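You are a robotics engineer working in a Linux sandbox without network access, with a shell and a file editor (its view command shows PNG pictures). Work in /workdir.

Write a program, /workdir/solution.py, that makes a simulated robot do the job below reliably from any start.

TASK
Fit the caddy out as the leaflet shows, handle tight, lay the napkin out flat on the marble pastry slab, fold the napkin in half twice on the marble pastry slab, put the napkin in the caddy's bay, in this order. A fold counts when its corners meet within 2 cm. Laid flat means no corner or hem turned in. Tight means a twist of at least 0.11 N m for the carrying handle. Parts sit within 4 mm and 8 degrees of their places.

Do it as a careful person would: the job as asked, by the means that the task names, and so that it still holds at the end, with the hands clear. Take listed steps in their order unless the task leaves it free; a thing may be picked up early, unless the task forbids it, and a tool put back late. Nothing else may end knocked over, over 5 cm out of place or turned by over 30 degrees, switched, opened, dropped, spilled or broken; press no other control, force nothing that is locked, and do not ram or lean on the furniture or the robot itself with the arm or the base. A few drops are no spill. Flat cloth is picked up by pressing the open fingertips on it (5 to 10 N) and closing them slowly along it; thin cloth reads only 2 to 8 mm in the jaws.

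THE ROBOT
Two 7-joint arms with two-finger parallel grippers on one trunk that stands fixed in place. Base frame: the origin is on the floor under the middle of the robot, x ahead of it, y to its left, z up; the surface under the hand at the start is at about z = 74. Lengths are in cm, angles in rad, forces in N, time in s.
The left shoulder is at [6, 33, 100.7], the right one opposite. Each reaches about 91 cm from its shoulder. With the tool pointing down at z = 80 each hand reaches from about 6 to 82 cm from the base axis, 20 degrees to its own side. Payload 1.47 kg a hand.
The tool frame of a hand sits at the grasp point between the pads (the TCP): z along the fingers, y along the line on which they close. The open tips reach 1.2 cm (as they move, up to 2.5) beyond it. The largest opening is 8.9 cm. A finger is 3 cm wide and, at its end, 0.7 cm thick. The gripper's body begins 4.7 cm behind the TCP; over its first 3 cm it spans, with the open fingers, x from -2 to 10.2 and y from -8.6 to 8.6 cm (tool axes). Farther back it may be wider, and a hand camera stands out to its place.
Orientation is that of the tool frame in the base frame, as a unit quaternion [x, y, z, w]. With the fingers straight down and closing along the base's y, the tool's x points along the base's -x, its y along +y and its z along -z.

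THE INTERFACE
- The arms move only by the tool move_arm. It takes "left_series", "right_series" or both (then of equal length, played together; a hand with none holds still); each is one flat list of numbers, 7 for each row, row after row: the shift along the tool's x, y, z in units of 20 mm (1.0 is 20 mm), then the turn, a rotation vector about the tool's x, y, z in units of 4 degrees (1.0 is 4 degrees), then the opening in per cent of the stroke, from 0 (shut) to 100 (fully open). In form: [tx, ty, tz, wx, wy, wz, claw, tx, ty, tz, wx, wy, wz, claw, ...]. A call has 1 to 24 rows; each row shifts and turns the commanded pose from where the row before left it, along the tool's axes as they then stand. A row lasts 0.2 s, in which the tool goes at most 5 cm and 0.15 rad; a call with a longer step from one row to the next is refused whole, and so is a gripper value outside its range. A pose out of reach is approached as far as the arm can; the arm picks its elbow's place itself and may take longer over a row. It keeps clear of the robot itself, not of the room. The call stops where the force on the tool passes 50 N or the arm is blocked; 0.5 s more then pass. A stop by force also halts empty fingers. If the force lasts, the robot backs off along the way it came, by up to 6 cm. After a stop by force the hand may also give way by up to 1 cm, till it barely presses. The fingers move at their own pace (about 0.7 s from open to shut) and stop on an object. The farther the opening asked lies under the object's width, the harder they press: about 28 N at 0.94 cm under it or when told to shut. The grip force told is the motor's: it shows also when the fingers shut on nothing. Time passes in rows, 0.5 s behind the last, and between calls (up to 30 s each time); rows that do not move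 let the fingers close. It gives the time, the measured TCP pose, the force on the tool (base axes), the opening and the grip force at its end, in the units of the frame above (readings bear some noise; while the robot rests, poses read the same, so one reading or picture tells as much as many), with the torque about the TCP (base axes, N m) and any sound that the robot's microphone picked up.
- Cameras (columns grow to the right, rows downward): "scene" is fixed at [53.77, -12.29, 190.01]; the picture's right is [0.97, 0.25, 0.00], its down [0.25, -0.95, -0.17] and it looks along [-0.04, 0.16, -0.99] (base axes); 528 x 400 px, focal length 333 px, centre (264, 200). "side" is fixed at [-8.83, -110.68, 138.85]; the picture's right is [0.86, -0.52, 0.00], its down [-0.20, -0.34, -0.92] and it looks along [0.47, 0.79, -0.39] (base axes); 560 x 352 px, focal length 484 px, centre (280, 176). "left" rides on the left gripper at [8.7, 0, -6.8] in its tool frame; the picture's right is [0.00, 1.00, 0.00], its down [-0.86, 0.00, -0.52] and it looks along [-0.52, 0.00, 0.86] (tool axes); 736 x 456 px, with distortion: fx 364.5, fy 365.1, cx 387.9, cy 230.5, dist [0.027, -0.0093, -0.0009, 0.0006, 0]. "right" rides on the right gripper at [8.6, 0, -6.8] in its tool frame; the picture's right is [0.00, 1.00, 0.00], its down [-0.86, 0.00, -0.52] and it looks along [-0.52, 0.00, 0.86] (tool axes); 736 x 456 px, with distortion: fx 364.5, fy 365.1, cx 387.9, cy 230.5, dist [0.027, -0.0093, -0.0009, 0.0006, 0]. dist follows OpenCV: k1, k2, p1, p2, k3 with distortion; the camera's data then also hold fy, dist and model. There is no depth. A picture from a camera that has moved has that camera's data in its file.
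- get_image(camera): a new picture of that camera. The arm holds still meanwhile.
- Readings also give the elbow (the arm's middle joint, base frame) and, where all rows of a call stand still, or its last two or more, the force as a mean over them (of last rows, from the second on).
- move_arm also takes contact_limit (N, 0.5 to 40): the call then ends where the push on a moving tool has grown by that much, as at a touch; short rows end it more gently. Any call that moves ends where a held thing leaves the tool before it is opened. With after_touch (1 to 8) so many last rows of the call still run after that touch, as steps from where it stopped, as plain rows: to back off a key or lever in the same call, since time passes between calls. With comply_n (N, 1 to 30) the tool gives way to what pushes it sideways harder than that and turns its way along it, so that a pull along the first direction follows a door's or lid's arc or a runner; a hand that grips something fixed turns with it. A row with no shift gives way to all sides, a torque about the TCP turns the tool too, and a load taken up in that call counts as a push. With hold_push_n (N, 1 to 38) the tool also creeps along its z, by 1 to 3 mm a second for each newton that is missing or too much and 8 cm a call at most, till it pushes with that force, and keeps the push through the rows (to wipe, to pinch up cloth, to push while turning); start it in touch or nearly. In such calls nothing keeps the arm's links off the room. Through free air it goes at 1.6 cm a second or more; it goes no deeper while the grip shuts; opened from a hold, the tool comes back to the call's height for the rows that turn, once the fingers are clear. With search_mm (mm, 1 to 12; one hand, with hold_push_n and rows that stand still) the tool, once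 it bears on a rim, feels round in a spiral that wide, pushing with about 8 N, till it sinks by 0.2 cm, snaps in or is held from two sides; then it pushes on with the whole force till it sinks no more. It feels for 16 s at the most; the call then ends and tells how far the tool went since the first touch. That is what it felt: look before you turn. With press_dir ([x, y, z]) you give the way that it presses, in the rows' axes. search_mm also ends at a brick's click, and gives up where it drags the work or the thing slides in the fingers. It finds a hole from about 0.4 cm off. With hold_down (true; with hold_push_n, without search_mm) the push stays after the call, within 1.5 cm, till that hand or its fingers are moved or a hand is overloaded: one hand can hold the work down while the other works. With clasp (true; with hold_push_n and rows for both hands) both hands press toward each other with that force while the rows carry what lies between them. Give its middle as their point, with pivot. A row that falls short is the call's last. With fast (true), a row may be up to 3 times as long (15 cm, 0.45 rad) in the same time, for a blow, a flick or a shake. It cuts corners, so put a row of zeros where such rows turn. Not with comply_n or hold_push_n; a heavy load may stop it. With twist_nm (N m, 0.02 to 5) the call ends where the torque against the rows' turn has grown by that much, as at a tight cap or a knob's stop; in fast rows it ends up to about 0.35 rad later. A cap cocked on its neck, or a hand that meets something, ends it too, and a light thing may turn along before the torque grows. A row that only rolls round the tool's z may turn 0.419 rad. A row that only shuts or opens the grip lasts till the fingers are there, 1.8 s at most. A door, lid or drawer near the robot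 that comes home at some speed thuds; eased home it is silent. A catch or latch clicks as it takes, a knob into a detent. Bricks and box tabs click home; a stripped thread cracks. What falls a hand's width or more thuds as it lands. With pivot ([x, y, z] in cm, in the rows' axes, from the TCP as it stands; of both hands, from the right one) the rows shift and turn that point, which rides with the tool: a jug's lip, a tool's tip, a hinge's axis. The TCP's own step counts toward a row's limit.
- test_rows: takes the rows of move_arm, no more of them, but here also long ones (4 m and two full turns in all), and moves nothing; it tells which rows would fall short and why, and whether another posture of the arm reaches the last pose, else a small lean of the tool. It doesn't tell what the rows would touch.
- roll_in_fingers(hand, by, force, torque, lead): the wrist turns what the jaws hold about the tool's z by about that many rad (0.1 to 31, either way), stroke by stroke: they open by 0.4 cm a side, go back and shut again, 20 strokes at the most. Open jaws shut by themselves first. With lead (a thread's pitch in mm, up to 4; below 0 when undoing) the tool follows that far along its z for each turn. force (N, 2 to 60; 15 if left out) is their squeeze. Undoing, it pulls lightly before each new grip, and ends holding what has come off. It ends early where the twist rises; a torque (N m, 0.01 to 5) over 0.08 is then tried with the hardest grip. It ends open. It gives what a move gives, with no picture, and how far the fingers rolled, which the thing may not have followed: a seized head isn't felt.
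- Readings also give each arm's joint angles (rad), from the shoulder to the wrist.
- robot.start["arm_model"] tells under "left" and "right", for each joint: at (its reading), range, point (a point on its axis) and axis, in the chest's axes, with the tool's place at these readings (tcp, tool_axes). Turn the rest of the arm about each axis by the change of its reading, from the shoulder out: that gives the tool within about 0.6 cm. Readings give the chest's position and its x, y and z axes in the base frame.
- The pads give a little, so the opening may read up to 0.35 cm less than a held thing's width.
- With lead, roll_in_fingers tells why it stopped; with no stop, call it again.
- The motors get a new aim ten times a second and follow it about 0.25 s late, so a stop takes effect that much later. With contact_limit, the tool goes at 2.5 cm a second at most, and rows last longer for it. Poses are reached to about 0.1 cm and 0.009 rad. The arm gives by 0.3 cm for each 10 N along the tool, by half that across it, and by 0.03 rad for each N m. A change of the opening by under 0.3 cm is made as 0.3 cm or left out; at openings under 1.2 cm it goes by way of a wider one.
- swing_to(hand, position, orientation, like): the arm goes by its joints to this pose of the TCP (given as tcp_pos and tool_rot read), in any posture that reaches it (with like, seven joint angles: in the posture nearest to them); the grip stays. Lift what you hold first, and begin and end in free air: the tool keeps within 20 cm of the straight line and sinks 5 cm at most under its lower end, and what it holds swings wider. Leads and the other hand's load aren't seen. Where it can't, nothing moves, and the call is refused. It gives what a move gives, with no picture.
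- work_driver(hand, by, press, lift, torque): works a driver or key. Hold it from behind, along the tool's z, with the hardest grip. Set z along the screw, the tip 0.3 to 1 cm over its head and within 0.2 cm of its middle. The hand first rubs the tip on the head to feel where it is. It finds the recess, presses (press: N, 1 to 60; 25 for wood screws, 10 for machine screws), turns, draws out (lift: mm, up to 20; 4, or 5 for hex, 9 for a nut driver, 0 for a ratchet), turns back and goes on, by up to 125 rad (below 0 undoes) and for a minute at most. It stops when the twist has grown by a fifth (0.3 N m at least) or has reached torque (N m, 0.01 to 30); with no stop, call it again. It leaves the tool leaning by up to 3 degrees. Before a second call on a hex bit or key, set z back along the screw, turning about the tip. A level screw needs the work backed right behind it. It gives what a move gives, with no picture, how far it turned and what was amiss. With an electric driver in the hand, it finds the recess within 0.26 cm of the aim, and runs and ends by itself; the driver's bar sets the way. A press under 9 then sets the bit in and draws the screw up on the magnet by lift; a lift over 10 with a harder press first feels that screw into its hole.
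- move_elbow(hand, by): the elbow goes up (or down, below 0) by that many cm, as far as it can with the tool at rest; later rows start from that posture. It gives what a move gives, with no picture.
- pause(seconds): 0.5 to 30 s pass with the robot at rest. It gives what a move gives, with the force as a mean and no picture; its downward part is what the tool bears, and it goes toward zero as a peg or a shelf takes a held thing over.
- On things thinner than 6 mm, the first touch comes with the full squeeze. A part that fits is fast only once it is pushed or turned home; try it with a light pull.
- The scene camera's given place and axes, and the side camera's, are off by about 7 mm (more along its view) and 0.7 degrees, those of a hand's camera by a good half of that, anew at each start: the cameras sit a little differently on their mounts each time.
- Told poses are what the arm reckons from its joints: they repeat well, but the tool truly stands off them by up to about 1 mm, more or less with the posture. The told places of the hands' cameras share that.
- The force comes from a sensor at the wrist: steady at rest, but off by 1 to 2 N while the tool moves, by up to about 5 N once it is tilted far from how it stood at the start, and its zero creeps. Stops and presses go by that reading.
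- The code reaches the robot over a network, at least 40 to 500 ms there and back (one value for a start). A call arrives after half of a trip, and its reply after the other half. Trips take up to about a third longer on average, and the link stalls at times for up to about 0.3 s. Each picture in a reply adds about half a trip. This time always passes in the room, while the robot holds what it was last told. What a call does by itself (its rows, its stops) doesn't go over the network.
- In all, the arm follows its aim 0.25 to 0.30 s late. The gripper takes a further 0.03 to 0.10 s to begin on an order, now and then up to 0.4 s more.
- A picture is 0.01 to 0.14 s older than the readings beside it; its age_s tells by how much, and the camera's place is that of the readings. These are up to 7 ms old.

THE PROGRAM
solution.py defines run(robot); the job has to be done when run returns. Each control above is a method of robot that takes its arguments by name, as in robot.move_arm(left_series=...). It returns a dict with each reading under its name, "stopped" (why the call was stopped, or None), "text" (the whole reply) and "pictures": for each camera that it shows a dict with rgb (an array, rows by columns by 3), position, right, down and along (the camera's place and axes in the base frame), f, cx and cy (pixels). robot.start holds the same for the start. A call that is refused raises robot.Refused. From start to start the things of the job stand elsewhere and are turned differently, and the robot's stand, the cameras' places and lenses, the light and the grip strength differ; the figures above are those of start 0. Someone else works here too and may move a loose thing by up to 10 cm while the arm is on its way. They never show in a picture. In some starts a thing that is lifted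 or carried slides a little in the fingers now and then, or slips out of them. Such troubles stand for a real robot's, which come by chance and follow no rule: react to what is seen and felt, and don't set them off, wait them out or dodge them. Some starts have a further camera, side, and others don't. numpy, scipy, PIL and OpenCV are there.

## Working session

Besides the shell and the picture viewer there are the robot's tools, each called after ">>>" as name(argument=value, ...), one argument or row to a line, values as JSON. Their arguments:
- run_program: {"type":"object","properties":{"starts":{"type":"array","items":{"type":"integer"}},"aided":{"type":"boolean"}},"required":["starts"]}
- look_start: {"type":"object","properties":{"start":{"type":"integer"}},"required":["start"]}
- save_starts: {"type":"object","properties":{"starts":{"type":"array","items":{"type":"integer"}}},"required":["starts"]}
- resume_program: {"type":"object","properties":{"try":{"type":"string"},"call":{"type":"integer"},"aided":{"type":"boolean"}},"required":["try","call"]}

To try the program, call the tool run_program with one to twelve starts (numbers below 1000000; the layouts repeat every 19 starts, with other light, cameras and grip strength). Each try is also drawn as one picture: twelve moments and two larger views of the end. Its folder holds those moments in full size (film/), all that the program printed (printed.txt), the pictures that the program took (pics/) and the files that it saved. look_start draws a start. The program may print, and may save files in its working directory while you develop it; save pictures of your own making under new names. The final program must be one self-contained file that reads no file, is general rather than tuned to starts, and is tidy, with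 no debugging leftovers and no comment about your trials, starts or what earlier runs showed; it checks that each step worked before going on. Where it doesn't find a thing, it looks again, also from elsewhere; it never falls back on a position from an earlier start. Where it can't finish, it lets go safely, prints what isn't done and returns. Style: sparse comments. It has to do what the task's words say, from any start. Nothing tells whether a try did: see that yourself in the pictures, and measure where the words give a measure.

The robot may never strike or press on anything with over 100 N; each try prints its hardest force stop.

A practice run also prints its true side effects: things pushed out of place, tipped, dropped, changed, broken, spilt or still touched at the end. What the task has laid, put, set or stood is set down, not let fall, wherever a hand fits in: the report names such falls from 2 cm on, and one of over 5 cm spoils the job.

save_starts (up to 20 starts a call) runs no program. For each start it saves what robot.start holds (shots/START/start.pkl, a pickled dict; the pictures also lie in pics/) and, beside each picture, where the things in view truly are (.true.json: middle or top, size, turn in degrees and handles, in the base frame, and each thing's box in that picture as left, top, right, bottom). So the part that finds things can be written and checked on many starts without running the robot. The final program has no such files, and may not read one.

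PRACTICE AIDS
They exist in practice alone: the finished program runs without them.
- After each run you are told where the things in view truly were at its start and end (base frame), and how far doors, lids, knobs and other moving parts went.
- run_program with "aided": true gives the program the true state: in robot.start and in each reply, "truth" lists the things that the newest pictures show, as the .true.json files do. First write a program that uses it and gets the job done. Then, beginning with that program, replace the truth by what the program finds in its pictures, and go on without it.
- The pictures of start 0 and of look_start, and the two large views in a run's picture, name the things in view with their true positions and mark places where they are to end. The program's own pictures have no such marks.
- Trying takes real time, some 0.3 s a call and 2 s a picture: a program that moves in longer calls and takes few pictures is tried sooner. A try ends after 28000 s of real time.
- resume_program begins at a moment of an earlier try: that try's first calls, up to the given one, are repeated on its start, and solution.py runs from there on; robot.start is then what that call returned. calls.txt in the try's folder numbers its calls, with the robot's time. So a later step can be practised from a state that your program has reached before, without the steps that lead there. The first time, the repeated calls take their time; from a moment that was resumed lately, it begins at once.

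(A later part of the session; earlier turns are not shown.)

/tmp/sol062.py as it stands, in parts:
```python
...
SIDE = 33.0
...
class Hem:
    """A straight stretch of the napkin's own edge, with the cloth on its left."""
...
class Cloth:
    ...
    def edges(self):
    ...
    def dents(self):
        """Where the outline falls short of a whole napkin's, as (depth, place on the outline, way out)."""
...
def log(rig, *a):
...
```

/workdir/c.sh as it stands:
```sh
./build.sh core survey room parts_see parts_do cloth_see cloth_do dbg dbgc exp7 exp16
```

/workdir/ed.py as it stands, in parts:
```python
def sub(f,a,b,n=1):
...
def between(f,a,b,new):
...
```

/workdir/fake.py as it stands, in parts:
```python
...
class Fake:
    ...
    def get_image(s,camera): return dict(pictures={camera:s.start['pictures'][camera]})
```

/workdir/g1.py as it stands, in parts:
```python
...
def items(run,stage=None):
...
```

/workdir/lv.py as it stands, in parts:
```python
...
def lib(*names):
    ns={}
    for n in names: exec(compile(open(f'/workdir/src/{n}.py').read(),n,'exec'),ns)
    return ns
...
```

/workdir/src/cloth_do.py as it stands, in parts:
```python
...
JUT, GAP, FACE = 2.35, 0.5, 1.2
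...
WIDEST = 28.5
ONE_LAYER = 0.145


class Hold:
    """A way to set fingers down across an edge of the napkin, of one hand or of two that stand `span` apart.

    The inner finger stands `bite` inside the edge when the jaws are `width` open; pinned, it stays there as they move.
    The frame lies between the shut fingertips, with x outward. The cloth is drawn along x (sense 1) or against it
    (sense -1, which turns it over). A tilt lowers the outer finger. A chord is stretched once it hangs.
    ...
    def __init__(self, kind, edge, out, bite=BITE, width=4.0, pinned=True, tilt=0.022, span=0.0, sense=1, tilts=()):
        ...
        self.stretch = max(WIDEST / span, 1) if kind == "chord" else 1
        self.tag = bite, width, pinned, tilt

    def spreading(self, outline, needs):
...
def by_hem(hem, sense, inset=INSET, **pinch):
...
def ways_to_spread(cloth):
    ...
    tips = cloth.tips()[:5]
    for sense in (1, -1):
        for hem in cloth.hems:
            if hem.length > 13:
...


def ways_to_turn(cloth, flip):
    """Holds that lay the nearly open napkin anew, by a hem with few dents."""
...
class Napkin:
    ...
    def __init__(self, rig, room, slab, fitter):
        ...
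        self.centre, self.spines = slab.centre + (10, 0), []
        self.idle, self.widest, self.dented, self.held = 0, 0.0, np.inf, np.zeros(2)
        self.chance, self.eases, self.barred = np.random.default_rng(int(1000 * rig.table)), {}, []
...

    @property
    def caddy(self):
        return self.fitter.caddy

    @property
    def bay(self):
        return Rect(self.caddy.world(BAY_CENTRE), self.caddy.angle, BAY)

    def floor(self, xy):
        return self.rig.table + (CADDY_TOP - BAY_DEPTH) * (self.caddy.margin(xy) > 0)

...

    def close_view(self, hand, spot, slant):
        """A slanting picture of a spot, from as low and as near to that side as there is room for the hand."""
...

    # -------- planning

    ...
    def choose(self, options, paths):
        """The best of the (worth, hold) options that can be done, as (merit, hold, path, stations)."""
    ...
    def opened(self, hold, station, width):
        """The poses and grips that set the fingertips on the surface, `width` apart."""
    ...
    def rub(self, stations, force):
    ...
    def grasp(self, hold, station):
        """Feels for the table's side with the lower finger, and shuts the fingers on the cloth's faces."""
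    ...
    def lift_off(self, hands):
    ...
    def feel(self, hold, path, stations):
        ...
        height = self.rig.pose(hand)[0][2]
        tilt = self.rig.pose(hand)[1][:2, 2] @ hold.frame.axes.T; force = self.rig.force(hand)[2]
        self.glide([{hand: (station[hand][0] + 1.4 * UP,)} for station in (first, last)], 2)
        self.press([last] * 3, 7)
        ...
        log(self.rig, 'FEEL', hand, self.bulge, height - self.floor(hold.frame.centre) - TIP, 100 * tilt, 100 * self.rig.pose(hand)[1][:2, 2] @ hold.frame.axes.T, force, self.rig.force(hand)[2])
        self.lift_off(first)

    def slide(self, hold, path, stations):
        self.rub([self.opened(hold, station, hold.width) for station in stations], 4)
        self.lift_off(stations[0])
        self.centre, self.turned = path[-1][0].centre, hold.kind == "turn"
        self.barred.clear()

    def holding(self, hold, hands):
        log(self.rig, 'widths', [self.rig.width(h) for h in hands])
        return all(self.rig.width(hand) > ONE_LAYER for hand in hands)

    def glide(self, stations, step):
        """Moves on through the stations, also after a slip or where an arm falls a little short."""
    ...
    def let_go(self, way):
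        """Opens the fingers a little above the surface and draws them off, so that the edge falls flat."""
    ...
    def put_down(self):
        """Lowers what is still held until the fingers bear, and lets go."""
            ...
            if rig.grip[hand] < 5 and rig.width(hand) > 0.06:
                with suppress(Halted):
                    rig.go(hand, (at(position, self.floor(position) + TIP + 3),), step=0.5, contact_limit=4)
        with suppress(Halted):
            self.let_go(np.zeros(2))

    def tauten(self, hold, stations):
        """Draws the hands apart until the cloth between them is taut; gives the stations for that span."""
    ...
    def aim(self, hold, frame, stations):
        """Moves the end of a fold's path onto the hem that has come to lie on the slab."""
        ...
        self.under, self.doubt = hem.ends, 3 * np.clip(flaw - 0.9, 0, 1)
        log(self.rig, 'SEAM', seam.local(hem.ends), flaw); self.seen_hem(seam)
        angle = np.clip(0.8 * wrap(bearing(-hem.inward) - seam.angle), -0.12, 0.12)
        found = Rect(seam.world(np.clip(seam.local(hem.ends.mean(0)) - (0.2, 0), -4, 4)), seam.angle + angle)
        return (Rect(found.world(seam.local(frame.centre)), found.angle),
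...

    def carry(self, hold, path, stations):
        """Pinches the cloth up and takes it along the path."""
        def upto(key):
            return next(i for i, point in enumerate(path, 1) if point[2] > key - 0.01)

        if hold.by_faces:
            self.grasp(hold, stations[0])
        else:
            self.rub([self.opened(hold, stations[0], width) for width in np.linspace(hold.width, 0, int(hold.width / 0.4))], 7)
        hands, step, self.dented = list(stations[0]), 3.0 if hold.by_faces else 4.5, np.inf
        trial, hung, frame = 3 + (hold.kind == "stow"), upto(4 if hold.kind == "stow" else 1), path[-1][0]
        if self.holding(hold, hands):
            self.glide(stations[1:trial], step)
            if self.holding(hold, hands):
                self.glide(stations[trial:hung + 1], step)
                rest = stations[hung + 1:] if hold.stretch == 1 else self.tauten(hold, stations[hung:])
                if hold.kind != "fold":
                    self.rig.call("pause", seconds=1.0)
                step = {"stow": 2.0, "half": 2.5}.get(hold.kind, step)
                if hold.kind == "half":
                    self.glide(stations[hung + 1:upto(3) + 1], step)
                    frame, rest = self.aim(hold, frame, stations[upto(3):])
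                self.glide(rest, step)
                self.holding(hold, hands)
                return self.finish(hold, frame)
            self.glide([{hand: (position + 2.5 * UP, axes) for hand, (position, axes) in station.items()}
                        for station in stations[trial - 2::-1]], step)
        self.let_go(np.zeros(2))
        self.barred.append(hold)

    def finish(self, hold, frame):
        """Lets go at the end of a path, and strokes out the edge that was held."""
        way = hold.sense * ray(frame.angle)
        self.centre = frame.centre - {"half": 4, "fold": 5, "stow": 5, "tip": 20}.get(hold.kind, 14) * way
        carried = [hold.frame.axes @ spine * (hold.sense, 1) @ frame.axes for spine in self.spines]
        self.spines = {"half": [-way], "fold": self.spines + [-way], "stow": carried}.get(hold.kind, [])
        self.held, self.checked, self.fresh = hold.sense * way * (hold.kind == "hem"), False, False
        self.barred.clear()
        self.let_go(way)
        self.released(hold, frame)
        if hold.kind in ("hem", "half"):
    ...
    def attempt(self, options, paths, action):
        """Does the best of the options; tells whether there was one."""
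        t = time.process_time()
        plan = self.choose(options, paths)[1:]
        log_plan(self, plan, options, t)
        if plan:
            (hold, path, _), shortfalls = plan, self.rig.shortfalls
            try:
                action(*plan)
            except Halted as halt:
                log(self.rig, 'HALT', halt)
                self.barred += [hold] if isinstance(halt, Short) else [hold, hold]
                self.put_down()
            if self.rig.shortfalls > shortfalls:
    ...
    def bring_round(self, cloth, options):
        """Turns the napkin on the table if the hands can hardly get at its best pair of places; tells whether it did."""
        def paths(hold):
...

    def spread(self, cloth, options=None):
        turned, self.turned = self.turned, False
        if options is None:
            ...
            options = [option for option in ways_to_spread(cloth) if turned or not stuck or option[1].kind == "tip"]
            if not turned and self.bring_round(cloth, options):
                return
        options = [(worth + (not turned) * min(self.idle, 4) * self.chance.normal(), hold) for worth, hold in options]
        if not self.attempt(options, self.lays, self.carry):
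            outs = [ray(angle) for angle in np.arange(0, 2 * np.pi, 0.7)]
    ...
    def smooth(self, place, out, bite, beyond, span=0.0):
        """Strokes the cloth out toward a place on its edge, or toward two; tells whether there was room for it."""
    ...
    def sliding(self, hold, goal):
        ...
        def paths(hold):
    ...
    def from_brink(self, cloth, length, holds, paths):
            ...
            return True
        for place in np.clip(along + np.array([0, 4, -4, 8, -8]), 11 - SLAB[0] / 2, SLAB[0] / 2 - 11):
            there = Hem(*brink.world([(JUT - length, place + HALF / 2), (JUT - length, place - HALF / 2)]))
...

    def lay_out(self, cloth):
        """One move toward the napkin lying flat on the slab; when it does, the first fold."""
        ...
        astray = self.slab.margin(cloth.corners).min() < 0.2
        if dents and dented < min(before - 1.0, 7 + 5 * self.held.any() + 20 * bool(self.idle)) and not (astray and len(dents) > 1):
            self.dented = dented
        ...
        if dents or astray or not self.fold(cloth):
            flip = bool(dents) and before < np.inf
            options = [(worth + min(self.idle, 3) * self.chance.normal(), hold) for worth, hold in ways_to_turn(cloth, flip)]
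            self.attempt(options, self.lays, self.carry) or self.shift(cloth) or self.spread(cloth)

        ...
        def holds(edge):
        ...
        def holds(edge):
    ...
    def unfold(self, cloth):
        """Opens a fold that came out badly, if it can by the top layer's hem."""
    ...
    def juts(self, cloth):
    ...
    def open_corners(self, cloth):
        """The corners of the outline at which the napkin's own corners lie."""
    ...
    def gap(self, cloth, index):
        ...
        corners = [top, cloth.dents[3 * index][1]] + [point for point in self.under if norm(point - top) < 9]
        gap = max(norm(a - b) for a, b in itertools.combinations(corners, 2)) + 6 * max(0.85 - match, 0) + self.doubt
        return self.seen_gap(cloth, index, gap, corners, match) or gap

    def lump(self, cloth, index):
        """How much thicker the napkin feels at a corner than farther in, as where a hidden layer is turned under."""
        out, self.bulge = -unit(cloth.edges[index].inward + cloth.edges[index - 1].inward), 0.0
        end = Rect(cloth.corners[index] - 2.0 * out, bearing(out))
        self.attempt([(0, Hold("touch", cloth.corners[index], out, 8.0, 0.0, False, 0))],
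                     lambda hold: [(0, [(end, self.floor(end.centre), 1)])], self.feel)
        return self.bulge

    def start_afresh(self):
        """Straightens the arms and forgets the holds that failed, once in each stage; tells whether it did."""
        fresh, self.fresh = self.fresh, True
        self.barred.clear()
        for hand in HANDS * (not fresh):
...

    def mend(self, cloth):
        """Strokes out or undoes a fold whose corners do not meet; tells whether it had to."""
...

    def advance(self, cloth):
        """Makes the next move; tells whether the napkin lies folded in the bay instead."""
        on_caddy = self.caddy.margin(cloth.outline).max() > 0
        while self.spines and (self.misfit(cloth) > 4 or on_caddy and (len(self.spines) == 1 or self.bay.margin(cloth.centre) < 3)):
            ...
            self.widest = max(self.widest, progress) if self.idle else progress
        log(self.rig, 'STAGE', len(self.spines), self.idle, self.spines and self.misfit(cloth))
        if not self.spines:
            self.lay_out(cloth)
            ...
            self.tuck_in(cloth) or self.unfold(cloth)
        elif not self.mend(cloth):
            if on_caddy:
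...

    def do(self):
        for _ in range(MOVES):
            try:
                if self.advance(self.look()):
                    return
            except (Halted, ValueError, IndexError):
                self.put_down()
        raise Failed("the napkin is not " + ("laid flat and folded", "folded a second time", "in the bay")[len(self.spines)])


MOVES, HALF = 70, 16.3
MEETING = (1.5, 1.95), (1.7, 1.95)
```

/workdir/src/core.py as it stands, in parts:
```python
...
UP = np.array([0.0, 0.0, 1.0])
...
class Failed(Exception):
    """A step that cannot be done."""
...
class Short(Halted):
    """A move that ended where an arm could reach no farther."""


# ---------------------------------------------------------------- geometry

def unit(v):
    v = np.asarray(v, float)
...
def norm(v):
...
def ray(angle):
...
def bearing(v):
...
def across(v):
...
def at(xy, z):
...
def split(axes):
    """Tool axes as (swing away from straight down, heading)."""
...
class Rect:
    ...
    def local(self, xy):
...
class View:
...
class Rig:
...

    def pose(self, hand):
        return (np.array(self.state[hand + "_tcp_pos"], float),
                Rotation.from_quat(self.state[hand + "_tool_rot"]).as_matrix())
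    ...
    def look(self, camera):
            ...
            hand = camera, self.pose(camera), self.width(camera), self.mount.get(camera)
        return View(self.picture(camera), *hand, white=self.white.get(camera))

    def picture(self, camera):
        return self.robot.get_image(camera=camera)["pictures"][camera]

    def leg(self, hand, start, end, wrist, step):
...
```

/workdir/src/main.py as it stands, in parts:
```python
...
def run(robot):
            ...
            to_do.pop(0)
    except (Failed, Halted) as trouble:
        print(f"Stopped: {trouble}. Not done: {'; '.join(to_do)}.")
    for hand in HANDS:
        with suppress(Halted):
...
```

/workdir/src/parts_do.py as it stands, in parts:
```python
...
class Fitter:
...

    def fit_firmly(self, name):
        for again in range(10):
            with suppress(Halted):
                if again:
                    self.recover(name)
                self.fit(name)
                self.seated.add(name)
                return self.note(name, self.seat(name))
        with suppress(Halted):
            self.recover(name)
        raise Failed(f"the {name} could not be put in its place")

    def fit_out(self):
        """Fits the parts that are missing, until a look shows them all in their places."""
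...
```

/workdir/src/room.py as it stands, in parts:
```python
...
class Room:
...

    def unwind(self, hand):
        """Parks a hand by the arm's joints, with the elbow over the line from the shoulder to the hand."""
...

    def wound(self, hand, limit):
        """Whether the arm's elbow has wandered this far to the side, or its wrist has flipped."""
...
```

```bash
cd /workdir; for f in core survey room parts_see parts_do cloth_see cloth_do main; do cp src/$f.py src/${f}_066.py; done; cat ed.py; cat > e067.py <<'E'
from ed import *
C='cloth_do'
sub(C,'''ONE_LAYER = 0.145
''','''ONE_LAYER = 0.145
HALF = 16.3
# The widest gap that is let pass between corners: after the first fold, after the second, and in the bay.
MEETING = 1.45, 1.55, 1.8
# How much thicker a packet feels at its corner, where all its hems lie, than farther in.
HEMS_BULGE = 0.015, 0.15
PATIENCE = 2250
''')
sub(C,'''


MOVES, HALF = 70, 16.3
MEETING = (1.5, 1.95), (1.7, 1.95)''','')
sub(C,'''        self.tag = bite, width, pinned, tilt
''','')
sub(C,'''        for sense in (1, -1):
            yield 26 + 5 * sense * (-1 if flip else 1) - flaws, by_hem(edge, sense)''',
'''        flaws += 2 - max((sum(hem.corner) for hem in cloth.hems if hem.inward @ edge.inward > 0.9), default=0)
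        for sense in (1, -1):
            yield 26 + 5 * sense * (-1 if flip else 1) - flaws, by_hem(edge, sense)''')
between(C,'''        self.idle, self.widest, self.dented, self.held =''','''    @property
    def caddy''','''        self.idle, self.widest, self.dented, self.undone = 0, 0.0, np.inf, 0
        self.held, self.led, self.under, self.doubt, self.bulge = np.zeros(2), np.zeros(2), [], 0.0, None
        self.chance, self.eases, self.barred, self.awkward = np.random.default_rng(int(1000 * rig.table)), {}, [], []
        self.turned, self.fresh, self.checked, self.sound, self.lumps = False, False, False, True, 0

''')
between(C,'    def close_view','    # -------- planning','')
sub(C,'''        tilt = self.rig.pose(hand)[1][:2, 2] @ hold.frame.axes.T; force = self.rig.force(hand)[2]
''','')
sub(C,'''        self.centre, self.turned = path[-1][0].centre, hold.kind == "turn"
''','''        self.centre, self.turned, self.led = path[-1][0].centre, hold.kind == "turn", np.zeros(2)
''')
sub(C,'def holding(self, hold, hands):','def holding(self, hands):')
sub(C,'''        log(self.rig, 'SEAM', seam.local(hem.ends), flaw); self.seen_hem(seam)
''','')
sub(C,'seam.local(hem.ends.mean(0)) - (0.2, 0)','seam.local(hem.ends.mean(0)) + (0.25, 0)')
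between(C,'    def carry(self, hold, path, stations):','    def finish(','''    def carry(self, hold, path, stations):
        """Pinches the cloth up and, if it holds as it rises, takes it along the path."""
        if hold.by_faces:
            self.grasp(hold, stations[0])
        else:
            self.rub([self.opened(hold, stations[0], width) for width in np.linspace(hold.width, 0, int(hold.width / 0.4))], 7)
        hands, step, self.dented = list(stations[0]), 3.0 if hold.by_faces else 4.5, np.inf
        risen = 3 + (hold.kind == "stow")
        if self.holding(hands):
            self.glide(stations[1:risen], step)
            if self.holding(hands):
                return self.finish(hold, self.deliver(hold, path[risen - 1:], stations[risen:], step))
            self.glide([{hand: (position + 2.5 * UP, axes) for hand, (position, axes) in station.items()}
                        for station in stations[risen - 2::-1]], step)
        self.let_go(np.zeros(2))
        self.barred.append(hold)
        self.rig.report("the fingers missed the napkin")

    def deliver(self, hold, path, stations, step):
        """Follows the rest of a path; gives the frame at which the hold ends."""
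        def upto(key):
            return next(i for i, point in enumerate(path) if point[2] > key - 0.01)

        hung, frame, flown = upto(4 if hold.kind == "stow" else 1), path[-1][0], 0
        if hold.kind == "stow":
            self.glide(stations[:(flown := 1)], step)
            if not self.rig.possible(stations):
                with suppress(Halted):
                    self.room.rebend(*stations[0], *self.rig.pose(*stations[0]))
        self.glide(stations[flown:hung + 1], step)
        rest = stations[hung + 1:] if hold.stretch == 1 else self.tauten(hold, stations[hung:])
        if hold.kind != "fold":
            self.rig.call("pause", seconds=1.0)
        step = {"stow": 2.0, "half": 2.5}.get(hold.kind, step)
        if hold.kind == "half":
            self.glide(stations[hung + 1:upto(3) + 1], step)
            frame, rest = self.aim(hold, frame, stations[upto(3):])
        self.glide(rest, step)
        return frame

''')
sub(C,'''        self.barred.clear()
        self.let_go(way)
        self.released(hold, frame)
''','''        self.led = way * (hold.kind in ("hem", "part", "chord"))
        self.barred.clear()
        self.let_go(way)
''')
between(C,'''        t = time.process_time()''','''        if plan:
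            (hold''','''        plan = self.choose(options, paths)[1:]
''')
sub(C,'''            try:
                action(*plan)
            except Halted as halt:
                log(self.rig, 'HALT', halt)
''','''            self.rig.report(f"next move: {hold.kind}")
            try:
                action(*plan)
            except Halted as halt:
                self.rig.report(halt)
''')
sub(C,'''        """Turns the napkin on the table if''','''        """Turns the heaped napkin on the table if''')
sub(C,'''    def spread(self, cloth, options=None):
''','''    def weighed(self, cloth, options, spread):
        """Varies the worths of holds by chance. Where a strip is missing, the edge that led last may be the doubled one."""
        lacking = HEAPED < cloth.area / SIDE ** 2 < 0.93
        return [(worth + spread * self.chance.normal() - 6 * (lacking and ray(hold.frame.angle) @ self.led > 0.8), hold)
                for worth, hold in options]

    def spread(self, cloth, options=None):
''')
sub(C,'''            if not turned and self.bring_round(cloth, options):
                return
        options = [(worth + (not turned) * min(self.idle, 4) * self.chance.normal(), hold) for worth, hold in options]
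        if not self.attempt(options, self.lays, self.carry):''','''            if not turned and cloth.area < HEAPED * SIDE ** 2 and self.bring_round(cloth, options):
                return
        if not self.attempt(self.weighed(cloth, options, (not turned) * min(self.idle, 4)), self.lays, self.carry):''')
sub(C,'HALF = 16.3\n','HALF, HEAPED = 16.3, 0.65\n')
between(C,'''        for place in np.clip(along + np.array''','''    def lay_out''','''        merits, reach = {}, SLAB[0] / 2 - 11
        for place in sorted({*np.clip(along + np.arange(-24, 25, 3), -reach, reach)}, key=lambda place: abs(place - along)):
            there = Hem(*brink.world([(JUT - length, place + HALF / 2), (JUT - length, place - HALF / 2)]))
            merits[place] = self.choose(holds(there), lambda hold: paths(hold, there))[0] - 0.05 * abs(place - along)
            if merits[place] > 1.5:
                break
        place = max(merits, key=merits.get)
        # Cloth that hangs over the brink skews if it is slid along it.
        skews = self.juts(cloth) and abs(place - along) > 1.5
        goal = Rect(brink.world((-8.5, along) if skews else (JUT - 6, place)), brink.angle + np.pi / 2)
        hold = Hold("slide", end - 6 * edge.inward, across(edge.inward), 2.0, 4.0, False, 0)
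        return merits[place] > -np.inf and self.attempt([(0, hold)], lambda hold: [(0, self.sliding(hold, goal))], self.slide)

''')
sub(C,'dented < min(before - 1.0, 7 + 5','dented < min(before - 1.0, 0.7 * before, 7 + 5')
sub(C,'''            flip = bool(dents) and before < np.inf
            options = [(worth + min(self.idle, 3) * self.chance.normal(), hold) for worth, hold in ways_to_turn(cloth, flip)]
''','''            options = self.weighed(cloth, ways_to_turn(cloth, bool(dents) and before < np.inf), min(self.idle, 3))
''')
between(C,'''        gap = max(norm(a - b) for a, b in itertools.combinations(corners''','''    def start_afresh''','''        gap = max(norm(a - b) for a, b in itertools.combinations(corners, 2)) + 6 * max(0.85 - match, 0) + self.doubt
        return max(gap, *(2 * (edge.length - HALF - 0.2) for edge in cloth.edges if edge.length < 1.5 * HALF))

    def lumpy(self, cloth):
        """Feels whether a hidden layer of the packet is turned under or falls short at its corner."""
        (index,), self.bulge = self.open_corners(cloth), None
        out = -unit(cloth.edges[index].inward + cloth.edges[index - 1].inward)
        end = Rect(cloth.corners[index] - 2.0 * out, bearing(out))
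        self.attempt([(0, Hold("touch", cloth.corners[index], out, 8.0, 0.0, False, 0))],
                     lambda hold: [(0, [(end, self.floor(end.centre), 1)])], self.feel)
        lumpy = self.bulge is not None and not HEMS_BULGE[0] < self.bulge < HEMS_BULGE[1]
        self.lumps += lumpy
        return lumpy

''')
sub(C,'''        self.lift_off(first)
''','''        self.lift_off(first)
        self.rig.report(f"the corner feels {10 * self.bulge:.1f} mm thicker than the middle")
''')
between(C,'    def mend(self, cloth):','    def advance','''    def mend(self, cloth, stage):
        """Strokes out or, while there is time, undoes a fold whose corners do not meet; tells whether it had to."""
        if self.checked or self.juts(cloth):
            return False
        gaps = {index: self.gap(cloth, index) for index in self.open_corners(cloth)}
        worst, before, limit = max(gaps.values()), self.dented, MEETING[stage] + 0.1 * min(self.undone, 3)
        self.dented = min(worst, before)
        self.rig.report(f"the corners seem to meet within {worst:.1f} cm")
        if limit < worst < min(before - 0.3, 3) and any([self.smooth(*cloth.dents[3 * index][1:], 6.0, -0.2)
                                                         for index, gap in gaps.items() if gap > limit]):
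            return True
        self.sound = worst < limit and not (stage and self.lumps < 2 and self.lumpy(cloth))
        self.checked = self.sound or self.rig.time > PATIENCE - 150 * (1 + stage)
        if not self.checked:
            self.unfold(cloth)
        return not self.spines

''')
sub(C,'''        log(self.rig, 'STAGE', len(self.spines), self.idle, self.spines and self.misfit(cloth))
''','''        self.rig.report(f"the napkin shows {cloth.area / SIDE ** 2:.0%} of its area, folds: {len(self.spines)}")
''')
sub(C,'elif not self.mend(cloth):','elif not self.mend(cloth, len(self.spines) - 1 + on_caddy):')
sub(C,'on_caddy = self.caddy.margin(cloth.outline).max() > 0','on_caddy = bool(self.caddy.margin(cloth.outline).max() > 0)')
between(C,'''    def do(self):''','''        raise Failed("the napkin is not " +''','''    def do(self):
        while self.rig.time < PATIENCE + 150 * len(self.spines):
            try:
                if self.advance(self.look()):
                    if not self.sound:
                        self.rig.report("not sure: the napkin's corners may lie over 2 cm apart")
                    return
            except TROUBLES as trouble:
                self.rig.report(trouble)
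                self.put_down()
''')
sub('core','''    """A move that ended where an arm could reach no farther."""
''','''    """A move that ended where an arm could reach no farther."""


# What a new look and a new start may cure: a halted move, or a picture in which a fit finds nothing to work on.
TROUBLES = Halted, ValueError, IndexError
''')
sub('core','''    def pose(self, hand):
''','''    @property
    def time(self):
        return self.state["time_s"]

    def report(self, news):
        print(f"{self.time:.0f} s: {news}")

    def pose(self, hand):
''')
sub('core','''        return View(self.picture(camera), *hand, white=self.white.get(camera))

    def picture(self, camera):
        return self.robot.get_image(camera=camera)["pictures"][camera]
''','''        return View(self.robot.get_image(camera=camera)["pictures"][camera], *hand, white=self.white.get(camera))
''')
between('room','    def unwind(self, hand):','    def wound','''    def rebend(self, hand, position, axes):
        """Goes to a pose by the arm's joints, with the elbow over the line from the shoulder to the hand."""
        rig = self.rig
        rig.call("swing_to", hand=hand, position=position.tolist(), orientation=Rotation.from_matrix(axes).as_quat().tolist(),
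                 like=[float(rig.yaw[hand] * rig.outward(hand, position)), -0.3, 0.0, 2.1, 0.0, 1.5, 0.0])

    def unwind(self, hand):
        rig, (position, axes) = self.rig, self.rig.parked(hand)
        with suppress(Halted):
            rig.go(hand, rig.above(hand, 44))
        self.rebend(hand, at(position, rig.table + 44), axes)
        rig.go(hand, (position, axes))

''')
between('parts_do','    def fit_firmly','''        with suppress(Halted):
            self.recover(name)
        raise''','''    def fit_firmly(self, name):
        for again in range(10):
            try:
                if again:
                    self.recover(name)
                self.fit(name)
            except TROUBLES as trouble:
                self.rig.report(trouble)
                continue
            self.rig.report(f"the {name} is in its place")
            self.seated.add(name)
            return self.note(name, self.seat(name))
''')
sub('main','''    except (Failed, Halted) as trouble:
        print(f"Stopped: {trouble}. Not done: {'; '.join(to_do)}.")
''','''        rig.report("the job is done")
    except Exception as trouble:
        rig.report(f"stopped, as {trouble}; not done: {'; '.join(to_do)}")
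''')
sub('main','with suppress(Halted):','with suppress(*TROUBLES):')
import re
for n in 'core survey room parts_see parts_do cloth_see cloth_do'.split():
    s=open(f'src/{n}.py').read()
    s=re.sub(r'(?m)^ *log\((self\.)?rig, .*\n','',s)
    open(f'src/{n}.py','w').write(s)
E
python e067.py; grep -n "log(\|\.info\|TRUTH\|NPIC\|err(" src/{core,survey,room,parts_see,parts_do,cloth_see,cloth_do,main}.py | grep -v np.log; cat src/survey.py
```

```text
def sub(f,a,b,n=1):
    f='/workdir/src/'+f+'.py'; s=open(f).read(); assert s.count(a)>=1,(f,a); open(f,'w').write(s.replace(a,b,n))
def between(f,a,b,new):
    f='/workdir/src/'+f+'.py'; s=open(f).read(); i=s.index(a); j=s.index(b,i) if b else len(s); open(f,'w').write(s[:i]+new+s[j:])
src/survey.py:65:    find_slab.info = score
src/survey.py:117:    find_leaflet.info = score
src/parts_see.py:39:    find_caddy.info = score, share
# ---------------------------------------------------------------- the table

SLAB, RIM = (47.0, 45.0), 1.95
LEAFLET, LEAFLET_HEIGHT = (19.3, 42.0), 26.5


def greenness(rgb):
    logs = np.log(cv2.GaussianBlur(rgb.astype(np.float32), (0, 0), 0.8) + 6)
    return logs[..., 1] - np.maximum(logs[..., 0], logs[..., 2])


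def fit_rectangle(grid, inside, size, rim, askew=90):
    """The rectangle of a given size that best holds the positive cells and is rimmed by negative ones."""
    window = Grid((0, 0), np.ceil(norm(size) / 2 + rim), grid.step, 0)

    def best_at(angle):
        depth = Rect((0, 0), angle, size).margin(window.xy)
        inner, outer = depth > 0, (depth <= 0) & (depth > -rim)
        edge = inner & (depth < rim)
        kernel = inner / inner.sum() / 2 + edge / edge.sum() / 4 - outer / outer.sum() / 4
        score = cv2.filter2D(inside, -1, kernel.astype(np.float32), borderType=cv2.BORDER_CONSTANT)
        cell = np.unravel_index(np.argmax(score), score.shape)
        return float(score[cell]), angle, cell

    rough = max(best_at(angle) for angle in np.radians(np.arange(-askew, askew, 4)))[1]
    score, angle, cell = max(best_at(rough + change) for change in np.radians(np.arange(-3, 4)))
    return Rect(grid.place(cell), angle, size), score


def fit_outline(views, rect, z, edges, spread, reaches=(6, 3.5, 2.5)):
    """A level thing's place and height, fitted to edges(eye): points and directions in its own frame."""
    def moved(shift):
        return Rect(rect.centre + shift[:2], rect.angle + shift[2], rect.size)

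    def curves(view, shift):
        points, ways = edges(at(moved(shift).local(view.origin), view.origin[2] - z))
        return (lambda shift: at(moved(shift).world(points), z + shift[3] + points[:, 2]),
                at(ways[:, :2] @ moved(shift).axes, ways[:, 2]))

    shift, share = fit_edges(views, curves, (spread[0], *spread), reaches)
    return moved(shift), z + shift[3], share


def lines(*ends, pitch=1.0):
    """Points along straight lines, and their directions."""
    parts = [np.linspace(a, b, int(norm(np.subtract(b, a)) / pitch) + 3)[1:-1] for a, b in ends]
    return np.concatenate(parts), np.concatenate([np.gradient(part, axis=0) / pitch for part in parts])


def find_slab(views, z):
    """The slab, and the place on it that is farthest from anything else."""
    grid = Grid((55, 0), (50, 80), 0.5, z)
    votes, weight = np.zeros(grid.shape, np.float32), np.zeros(grid.shape, np.float32)
    cloth = np.zeros(grid.shape, bool)
    for view in views:
        rgb = view.sample(cv2.GaussianBlur(view.rgb, (0, 0), 0.4 + 0.8 * bool(view.hand)), grid.points) + 4.0
        seen, warmth = view.sees(grid.points), np.log(rgb[..., 0] / rgb[..., 2])
        bright = seen & (rgb[..., 1] > 0.55 * np.percentile(rgb[..., 1][seen], 90))
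        pale = warmth < np.percentile(warmth[bright], 10) + 0.3
        known = seen & (greenness(rgb) < 0.1)
        votes += known * np.where(pale & bright, 1, np.where(pale, -0.2, -1))
        weight += known
        cloth |= seen & ~known
    slab, score = fit_rectangle(grid, votes / np.maximum(weight, 1), SLAB, 1.5, 40)
    find_slab.info = score
    bare = np.minimum(ndimage.distance_transform_edt(~ndimage.binary_opening(cloth)) * grid.step,
                      slab.margin(grid.xy)) - 0.1 * (grid.xy[..., 0] - slab.centre[0])
    return slab if score > 0.5 else None, grid.place(np.unravel_index(np.argmax(bare), grid.shape))


def refine_slab(views, slab, z):
    corners = at(Rect((0, 0), 0, SLAB).corners(), 0)
    edges = lines(*zip(corners, np.roll(corners, 1, 0)))
    return fit_outline(views, find_slab(views, z)[0] or slab, z, lambda eye: edges, (1.0, 0.03, 0.05), (8, 5, 3))[0]


def marble_white(view, slab, z):
    points = at(slab.world(lattice(*[np.arange(-20, 21)] * 2)), z)
    rgb = view.sample(view.soft, points)[view.sees(points)]
    rgb = rgb[rgb[:, 1] < 1.05 * rgb[:, 0]]
    return np.median(rgb[rgb[:, 1] >= np.percentile(rgb[:, 1], 60)], 0) if len(rgb) > 50 else None


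def find_leaflet(views, slab, z):
    """The tent card: a white face that leans away from the robot."""
    depth, half = LEAFLET[0] / 2, LEAFLET[1] / 2

    def on_face(spots):
        return np.array([(depth * (up - 1), side, LEAFLET_HEIGHT * up) for side, up in spots])

    inside = on_face(lattice(np.linspace(1 - half, half - 1, 7), (0.04, 0.25, 0.5, 0.75, 0.96)))
    outside = np.concatenate([on_face(lattice((-half - 1.5, half + 1.5), np.linspace(0.04, 0.9, 6))),
                              lattice([-depth - 1.5], np.linspace(1 - half, half - 1, 10), [0])])
    pictures = []
    for view in views:
        known = view.clear.copy()
        cv2.fillConvexPoly(known, view.project(at(Rect(slab.centre, slab.angle, slab.size + 2).corners(), z))
                           .round().astype(np.int32), 0)
        pictures.append(np.dstack([view.paints["silver"] * known, known]))

    def best_of(angles, centres):
        found = []
        for angle in angles:
            marks = 0
            for sign, spots in ((1, inside), (-1, outside)):
                points = at(centres[:, None] + Rect((0, 0), angle).world(spots), z + spots[:, 2])
                white, known = sum(view.sample(picture, points).sum(1) for view, picture in zip(views, pictures)).T
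                marks = marks + sign * (white + 5 * (sign < 0)) / (known + 8)
            found.append((marks.max(), angle, *centres[marks.argmax()]))
        return max(found)

    _, angle, *centre = best_of(np.arange(-0.6, 0.61, 0.15), lattice(np.arange(50, 105, 2), np.arange(-60, 70, 2)))
    score, angle, *centre = best_of(angle + np.arange(-0.12, 0.13, 0.03), centre + lattice(*[np.arange(-3, 3.1, 0.5)] * 2))
    a, b, c, d = on_face([(-half, 1), (-half, 0), (half, 0), (half, 1)])
    edges = lines((a, b), (b, c), (c, d))
    leaflet = fit_outline(views, Rect(centre, angle, LEAFLET), z, lambda eye: edges, (1.0, 0.03, 0.05), (8, 5, 3))[0]
    find_leaflet.info = score
    return leaflet if score > 0.25 else None


# Edges of an open finger's outline in the tool's axes: start, end and number of probes.
FINGER_EDGES = [((0.9, 4.471, 1.191), (-1.0, 4.471, 1.185), 24), ((-1.543, 4.471, 0.6), (-1.559, 4.471, -1.8), 24),
                ((1.503, 5.02, 1.091), (1.503, 4.72, 1.091), 8), ((1.503, 5.184, -0.1), (1.503, 5.184, 0.9), 16)]
MOUNT_SPREAD = np.array([0.25, 0.25, 0.7, 0.0045, 0.0045, 0.0045])


def fit_mount(views):
    """A hand camera's offset on its mount, from where its pictures show the open fingers."""
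    view, grey = views[-1], np.mean([view.rgb for view in views], (0, 3)).astype(np.float32)
    points = np.concatenate([np.linspace(a, b, count) for a, b, count in FINGER_EDGES])
    ways = np.concatenate([[np.subtract(b, a)] * count for a, b, count in FINGER_EDGES])
    points, ways = np.concatenate([points, points * (1, -1, 1)]), np.concatenate([ways, ways * (-1, 1, -1)])

    def outline(mount):
        view.correct(mount)
        first, second = (view.project(view.pose[0] + p @ view.pose[1].T) for p in (points, points + 0.01 * ways))
        return first, unit(second - first)[:, ::-1] * (-1, 1)

    soft = cv2.GaussianBlur(np.log(grey + 8), (0, 0), 2.5)
    shifts = lattice(*[np.arange(-60, 61, 3)] * 2)[:, None]
    found = []
    for depth in np.arange(-1.9, 2.0, 0.2):
        pixels, out = outline(np.array([0, 0, depth, 0, 0, 0]))
        step = pixel_values(soft, pixels + shifts + 4 * out) - pixel_values(soft, pixels + shifts - 4 * out)
        score = np.tanh(step).mean(1)
        found.append((score.max(), depth, pixels + shifts[score.argmax()], out))
    _, depth, pixels, out = max(found, key=lambda item: item[0])
    x = np.array([0.1, 0.1, depth / MOUNT_SPREAD[2], 0, 0, 0, 0])
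    for reach in (8, 4, 3):
        steps = np.arange(-reach, reach + 0.1, 0.25)
        profile = pixel_values(grey, pixels[:, None] + steps[:, None] * out[:, None])
        slope = ndimage.gaussian_filter1d(profile, 3, axis=1, order=1, mode="nearest")
        weight = np.maximum(slope - 0.5 * slope.max(1, keepdims=True), 0) + 1e-9
        edges = pixels + (weight @ steps / weight.sum(1))[:, None] * out
        usable = (pixels[:, 1] < grey.shape[0] - reach - 3) & (slope.max(1) > 0.7)

        def misfit(x):
            gaps = ((outline(x[:6] * MOUNT_SPREAD)[0] - edges) * out).sum(1) + 0.2 * x[6]
            return np.concatenate([gaps[usable], 0.3 * x])

        fit = least_squares(misfit, x, loss="soft_l1", f_scale=0.3)
        x = fit.x
        pixels, out = outline(x[:6] * MOUNT_SPREAD)
    return x[:6] * MOUNT_SPREAD if usable.mean() > 0.7 and np.median(abs(fit.fun)) < 0.4 else None
```

```bash
cd /workdir; cat src/parts_see.py; sed -n 145,185p src/parts_do.py
```

```text
# ---------------------------------------------------------------- seeing the caddy and its parts

CADDY, CADDY_TOP = (26.0, 28.4), 2.8
BAY, BAY_CENTRE, BAY_DEPTH = (24.4, 21.0), (0, -2.85), 1.2
HOLE_ROW = 11.3
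HOLES = {"handle": (-0.56, 0.38), "salt shaker": (-10.08, 1.76), "pepper shaker": (-5.32, 1.76),
         "toothpick holder": (3.85, 1.48), "mustard pot": (9.35, 2.29)}


def caddy_edges(eye, holes):
    """The rims of these holes and the caddy's outline, as seen from a place in its own frame."""
    corners = at(Rect((0, 0), 0, CADDY).corners(), 0)
    sides = [(a, b) for a, b in zip(corners, np.roll(corners, -1, 0))]
    points, ways = lines(*[(a - drop, b - drop) for a, b in sides
                           for drop in [1.8 * UP * (across(b - a) @ (eye - a)[:2] < 0)]], pitch=1.5)
    for x, radius in (HOLES[name] for name in holes):
        angles = np.linspace(0, 2 * np.pi, int(12 + 12 * radius), False)
        out = at(np.stack([np.cos(angles), np.sin(angles)], 1), 0)
        points, ways = np.concatenate([points, (x, HOLE_ROW, 0) + radius * out]), np.concatenate([ways, np.cross(UP, out)])
    return points, ways


def fit_caddy(views, guesses, table, holes, leeway=1.0):
    fits = [fit_outline(views, guess, table + CADDY_TOP, lambda eye: caddy_edges(eye, holes),
                        (leeway, 0.04 * leeway, 0.04), (12, 7, 4, 2.5)) for guess in guesses]
    return max(fits, key=lambda fit: fit[2])[::2]


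def find_caddy(views, table, holes, known=None):
    """The caddy's outline; its holes tell which way round it stands."""
    grid = Grid((52, 10), (42, 62), 0.5, table + CADDY_TOP - 0.4)
    votes = sum(view.sample((2 * view.paints["walnut"] - 1) * view.clear, grid.points) for view in views)
    rect, score = fit_rectangle(grid, votes / np.maximum(sum(view.sample(view.clear, grid.points) for view in views), 1),
                                CADDY, 1.5)
    angles = rect.angle + np.pi / 2 * np.arange(4)
    if known:
        angles = angles[abs(wrap(angles - known.angle)) < 0.9]
    caddy, share = fit_caddy(views, [Rect(rect.centre, angle, CADDY) for angle in angles] + [known] * bool(known), table, holes)
    find_caddy.info = score, share
    return caddy if share > (0.5 if score > 0.4 else 0.78) else None


def paint_map(views, paint, points, blur):
    """How much these points show a paint, and whether two pictures have them in sight."""
    seen = sum(view.sample(view.clear, points) for view in views)
    marks = sum(view.sample(cv2.blur(view.paints[paint] * view.clear, (blur, blur)), points) for view in views)
    return marks / np.maximum(seen, 2), seen > 1.5


def peaks(marks, apart, count):
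    tops = np.where(marks == ndimage.maximum_filter(marks, int(apart)), marks, -1)
    return np.unravel_index(np.argsort(-tops.ravel())[:count], marks.shape)


def sideways(axis, toward):
    """Two directions square to an axis, the first as near to `toward` as can be."""
    second = unit(np.cross(axis, toward + (1e-4, 2e-4, 0)))
    return np.cross(second, axis), second


class Place:
    """Where a part is: the middle of its foot and the direction of its axis."""

    def __init__(self, foot, axis=UP, edges=0.0, colours=0.0):
        self.foot, self.axis = np.array(foot, float), unit(axis)
        self.edges, self.score = edges, 0.75 * edges + 0.25 * colours - max(0.25 - colours, 0)
        self.shown = edges > 0.4 and edges + colours / 2 > 0.55
        self.tilt = math.acos(min(self.axis[2], 1.0))

    def along(self, height):
        return self.foot + height * self.axis


class Shape:
    """A turned part: its profile as (height, radius, paint up to the next point), and the rims that show.

    key is the (height, paint) that marks it standing, bar the (from, to, paint) that marks it lying.
    """

    def __init__(self, profile, rims, key, bar, crisp=99.0):
        self.profile = np.array([point[:2] for point in profile], float)
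        self.height, self.radius = self.profile.max(0)
        self.rims, self.key, self.bar, self.crisp = rims, key, bar, crisp
        self.spots = {}
        for (z0, r0, paint), (z1, r1, _) in zip(profile, profile[1:]):
            if paint:
                inner, outer = self.spots.setdefault(paint, ([], []))
                length, upright = math.hypot(z1 - z0, r1 - r0), z1 - z0 > abs(r1 - r0)
                angles = np.linspace(-1.2, 1.2, 5) if upright else np.linspace(-np.pi, np.pi, 8, endpoint=False)
                for t in (0.15, 0.5, 0.85) if length > 1 else (0.5,):
                    z, r = z0 + t * (z1 - z0), r0 + t * (r1 - r0)
                    inner += [(z, r, a, (r0 - r1) * r, (z1 - z0) * r) for a in angles]
                    rim = max(r0, r1) if upright else self.radius_at(z0 - 0.05)
                    outer += [(z, rim + 0.5, a) for a in ((-1.57, 1.57) if upright else (-1.57, -2.4, 3.14, 2.4, 1.57))]

    def radius_at(self, z):
        return np.interp(z, *self.profile.T, left=0, right=0)

    def hulls(self, place, grow=0.15):
        ring = np.array([ray(angle) for angle in np.arange(0, 6.3, 0.4)]) @ np.array(sideways(place.axis, UP))
        return [np.concatenate([place.along(z) + (r + grow) * ring for z, r in pair])
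                for pair in zip(self.profile, self.profile[1:])]

    def likeness(self, views, feet, axes):
        """How well the pictures' colours fit the part in each of these places, up to 1."""
        sums = {paint: np.zeros((4, len(feet))) for paint in self.spots}
        for view in views:
            sight = unit(view.origin - feet - axes * self.height / 2)
            frame = np.stack([axes, *sideways(axes, sight)], 1)
            facing = (frame[:, :2] * sight[:, None]).sum(-1)
            for paint, groups in self.spots.items():
                for row, spots in zip((0, 2), groups):
                    z, r, angle, *normal = np.array(spots).T
                    pixels = view.project(feet[:, None] + np.stack([z, r * np.cos(angle), r * np.sin(angle)], 1) @ frame)
                    weight = pixel_values(view.clear, pixels)
                    if normal:
                        weight = weight * np.maximum(facing @ [normal[0], normal[1] * np.cos(angle)], 0) ** 2
                    sums[paint][row] += (weight * pixel_values(view.paints[paint], pixels)).sum(1)
                    sums[paint][row + 1] += weight.sum(1)
        marks = [(inside + 0.1) / (seen + 0.4) - 0.7 * (paint != "cream") * (outside + 1.5) / (around + 2)
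                 for paint, (inside, seen, outside, around) in sums.items()]
        return (np.mean(marks, 0) + np.min(marks, 0)) / 2

    def refine(self, views, place, spread, reaches=(12, 8, 5, 3), sunk=-1.0):
        """The place fitted to the part's edges; spread is the leeway (level, upward, tilt), sunk the hidden length."""
        middle, tilts = place.along(self.height / 2), np.array(sideways(place.axis, UP))

        def moved(shift):
            axis = unit(place.axis + shift[3:] @ tilts)
            return middle + shift[:3] - axis * self.height / 2, axis

        def curves(view, shift):
            foot, axis = moved(shift)
            frame = np.array([axis, *sideways(axis, view.origin - foot)])
            eye = frame @ (view.origin - foot)
            rings = {(z, r) for z, r in self.profile if z <= self.crisp} | set(self.rims)
            spots = [(z, r, a, 0, (z, r) in self.rims) for z, r in sorted(rings)
                     for a in np.linspace(-np.pi, np.pi, int(16 * r), False)]
            for (z0, r0), (z1, r1) in zip(self.profile, self.profile[1:]):
                if r0 == r1 and eye[1] > 0.3 * abs(eye[0]):
                    spots += [(z, r0, side * math.acos(min(r0 / eye[1], 1)), 1, 0)
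                              for z in np.arange(z0 + 0.25, z1 - 0.2, 0.5) for side in (-1, 1)]
            z, r, angle, straight, inner = np.array(spots).T
            local = np.stack([z, r * np.cos(angle), r * np.sin(angle)], 1)
            rays = local[:, None] + unit(eye - local)[:, None] * np.outer((1, -1), np.geomspace(0.1, 11, 30)).reshape(-1, 1)
            free = np.hypot(rays[..., 1], rays[..., 2]) > self.radius_at(rays[..., 0]) - 0.015
            shown = free[:, :30].all(1) & (free[:, 30:].all(1) | (inner > 0)) & (z > sunk)
            ways = np.stack([straight, (straight - 1) * np.sin(angle), (1 - straight) * np.cos(angle)], 1)

            def points(shift):
                foot, axis = moved(shift)
                return foot + local[shown] @ np.array([axis, *sideways(axis, frame[1])])

            return points, ways[shown] @ frame

        level, upward, tilt = spread
        shift, share = fit_edges(views, curves, (level, level, upward, tilt * max(place.axis[2], 0.4), tilt), reaches)
        foot, axis = moved(shift)
        return Place(foot, axis, share, self.likeness(views, foot[None], axis[None])[0])

    def settle(self, views, place, spread, ways, sunk=-1.0):
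        """The best of the fits that begin at a place and a step to each side of it."""
        steps = lattice(*[(0, -1, 1)] * len(ways))
        fits = [self.refine(views, Place(place.foot + step @ ways, place.axis), spread, (8, 5, 3), sunk) for step in steps]
        return max(fits, key=lambda fit: fit.edges - 0.05 * norm(fit.foot - place.foot))

    def nearby(self, views, place):
        for span in (0.6, 0.1):
            steps = at(lattice(*[np.linspace(-span, span, 13)] * 2), 0)
            feet = place.foot + steps
            marks = self.likeness(views, feet, np.tile(place.axis, (len(feet), 1)))
            place = Place(feet[np.argmax(marks - 0.01 * np.linalg.norm(steps, axis=1))], place.axis)
        return place

    def standing(self, views, grid, allowed, floor, tilt):
        """Likely places of the part on a floor, upright or at a tilt."""
        height, paint = self.key
        z = floor + height * math.cos(tilt) + 0.3 * self.radius * math.sin(tilt)
        mark, seen = paint_map(views, paint, at(grid.xy, z), 9)
        mark = (mark - 0.8 * cv2.blur(mark, (int(7 / grid.step),) * 2)) * allowed * seen
        cells = peaks(mark, 2.5 / grid.step, 12 if tilt else 40)
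        points = at(grid.xy[cells][:, None] + lattice(*[(-0.5, 0, 0.5)] * 2), z).reshape(-1, 3)
        angles = np.linspace(0, 2 * np.pi, 1 + int(20 * math.sin(tilt)), False)
        axes = np.tile([at(math.sin(tilt) * ray(angle), math.cos(tilt)) for angle in angles], (len(points), 1))
        feet = np.repeat(points, len(angles), 0) - height * axes
        marks = self.likeness(views, feet, axes) + 0.4 * np.repeat(mark[cells], 9 * len(angles))
        for _ in range(2 if tilt else 3):
            best = np.argmax(marks)
            marks[np.linalg.norm(feet - feet[best], axis=1) < 2.5] = -1
            yield self.refine(views, self.nearby(views, Place(feet[best], axes[best])),
                              (1.0, 0.5, 0.2 if tilt else 0.002), (7, 5, 3.5, 2.5))

    def lying(self, views, grid, allowed, floor):
        """Likely places of the part on its side."""
        start, end, paint = self.bar
        middle, z = (start + end) / 2, floor + self.radius
        mark, seen = paint_map(views, paint, at(grid.xy, z), 1)
        window, angles, marks = Grid((0, 0), 5, grid.step, 0), np.arange(0, np.pi, 0.1), []
        for angle in angles:
            depth = Rect((0, 0), angle, (end - start, 2 * self.radius_at(middle))).margin(window.xy)
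            inner, outer = depth > 0, abs(depth + 0.6) < 0.45
            marks.append(cv2.filter2D(mark, -1, inner / inner.sum() - outer / outer.sum()) * allowed * seen)
        cells = peaks(np.max(marks, 0), 3 / grid.step, 2)
        for xy, angle in zip(grid.xy[cells], angles[np.argmax(marks, 0)[cells]]):
            for axis, shift in itertools.product((at(ray(angle), 0), at(-ray(angle), 0)), (-0.5, 0, 0.5)):
                yield self.refine(views, Place(at(xy, z) + (shift - middle) * axis, axis), (1.0, 0.5, 0.2), (10, 7, 5, 3.5, 2.5))

    def search(self, views, grid, allowed, floors, upright):
        """The part's likeliest place within a map."""
        found = []
        for floor in floors:
            found += self.standing(views, grid, allowed, floor, 0)
            if not upright:
                found += self.lying(views, grid, allowed, floor)
            if not upright and self.height < 2.5 * self.radius:
                found += self.standing(views, grid, allowed, floor, 0.5)
        return max(found, key=lambda place: place.score - 0.04 * (place.tilt > 0.02))


def shaker(paint, bar):
    return Shape([(0.06, 1.685, paint), (5.2, 1.685, None), (5.33, 1.49, "silver"), (6.24, 1.49, "silver"), (6.6, 0, None)],
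                 [(5.33, 1.49), (6.24, 1.49)], (6.2, "silver"), bar)


SHAPES = {
    "handle": Shape([(0, 0.3, None), (0.8, 0.3, None), (0.801, 0.78, None), (1.08, 0.78, None), (1.3, 0.5, None),
                     (7.7, 0.5, None), (7.701, 0.9, None), (8.15, 1.285, "walnut"), (10.13, 1.285, "walnut"), (10.6, 0.9, "walnut"),
                     (10.601, 0, None)], [], (9.4, "walnut"), (0.2, 7.7, "silver")),
    "salt shaker": shaker("cream", (0, 6.2, "silver")),
    "pepper shaker": shaker("black", (0, 5.2, "black")),
    "toothpick holder": Shape([(0.05, 1.37, "green"), (4.53, 1.37, None), (4.531, 1.0, None), (6.0, 0.95, "dark"),
                               (6.2, 0, None)], [(4.53, 1.14)], (5.2, "dark"), (0, 4.5, "green"), 4.53),
    "mustard pot": Shape([(0.03, 2.19, "yellow"), (4.18, 2.19, "yellow"), (4.19, 1.87, "dark"), (4.2, 0, None)],
                         [(4.19, 1.87)], (3.8, "dark"), (0, 4.2, "yellow"), 4.18),
    "lid": Shape([(0, 1.8, None), (0.62, 1.8, None), (0.621, 2.2, None), (0.8, 2.2, "yellow"), (1.15, 0.7, None),
                  (2.45, 0.7, None), (2.69, 0.52, None), (2.7, 0, None)], [(2.45, 0.7)], (1.0, "yellow"), (0, 1.2, "yellow"))}
            if name in self.places:
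                return self.places[name]
        raise Failed(f"the {name} was not found")

    def best_pose(self, name, feet, turns, held, front, floor, cost=0.0):
        """Of the poses that put a held part's foot at these places, turned so, the one with most room."""
        rig, hand = self.rig, self.hand
        axes = turns @ held[1].T
        positions = feet - axes @ held[0]
        margin = np.minimum(self.room.margins(hand, positions, axes, front, [name], floor),
                            self.room.margins(hand, positions + 6 * UP, axes, front, [name]))
        wrist = np.array([wrap(split(r)[1] - rig.outward(hand, p)) for p, r in zip(positions, axes)])
        margin = np.minimum(margin, 10 * (WRIST_RANGE - abs(wrist)))
        merit = np.minimum(margin, 0.3) * 8 + np.minimum(margin, 1.5) - cost - 0.03 * abs(wrist - rig.wrist(hand))
        best = np.argmax(merit)
        return merit[best], margin[best], (positions[best], axes[best])

    def setting(self, name, held, foot, floor):
        """The best pose to set a held part upright at a place, if possible with that place in sight."""
        turns = turn(np.outer(np.radians(np.arange(0, 360, 7.5)), UP))
        eyes = turns @ held[1].T @ (CAMERA - held[0]) + (HOVER + 1) * UP
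        sight = self.room.distance(foot + np.linspace(0.3, 0.7, 8)[:, None] * eyes[:, None], [name]).min(1)
        return self.best_pose(name, foot, turns, held, finger_shape(GRASPS[name][1] + 0.9), floor, 0.6 * ramp(sight, 1, 0))

    def grasp(self, name, place, cocks):
        """The best way to take a part, as (merit, room left, pose, opening)."""
        height, width = GRASPS[name]
        lowest = min(place.foot[2], place.along(SHAPES[name].height)[2]) - SHAPES[name].radius * math.sin(place.tilt)
        spins = bearing(place.axis) + np.radians(np.arange(0, 360, 10))
        turns, options = turn(swing(UP, place.axis)) @ turn(np.outer(spins, UP)), []
        for cock in cocks:
            frame, past = tool(0, cock).T, 0.25 * width * (abs(cock) > 1)
            held = (tip_length(width) - past) * UP - frame @ UP * (height + FINGER * abs(math.sin(cock))), frame
            if past:
                cost = abs(math.cos(cock)) + 3 * ((turns @ frame[2])[:, 2] + 1)
            else:
                fits = self.setting(name, held, self.seat(name).foot, self.top)[1] > 0.3
                cost = abs(cock) * (2 + 6 * (name == "handle")) + 0.8 * (not fits)
            for gap in (1.8, 1.0):
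                options.append((*self.best_pose(name, place.foot, turns, held, finger_shape(width + gap), lowest,
                                                cost + 0.5 * (gap < 1.5)), width + gap))
```

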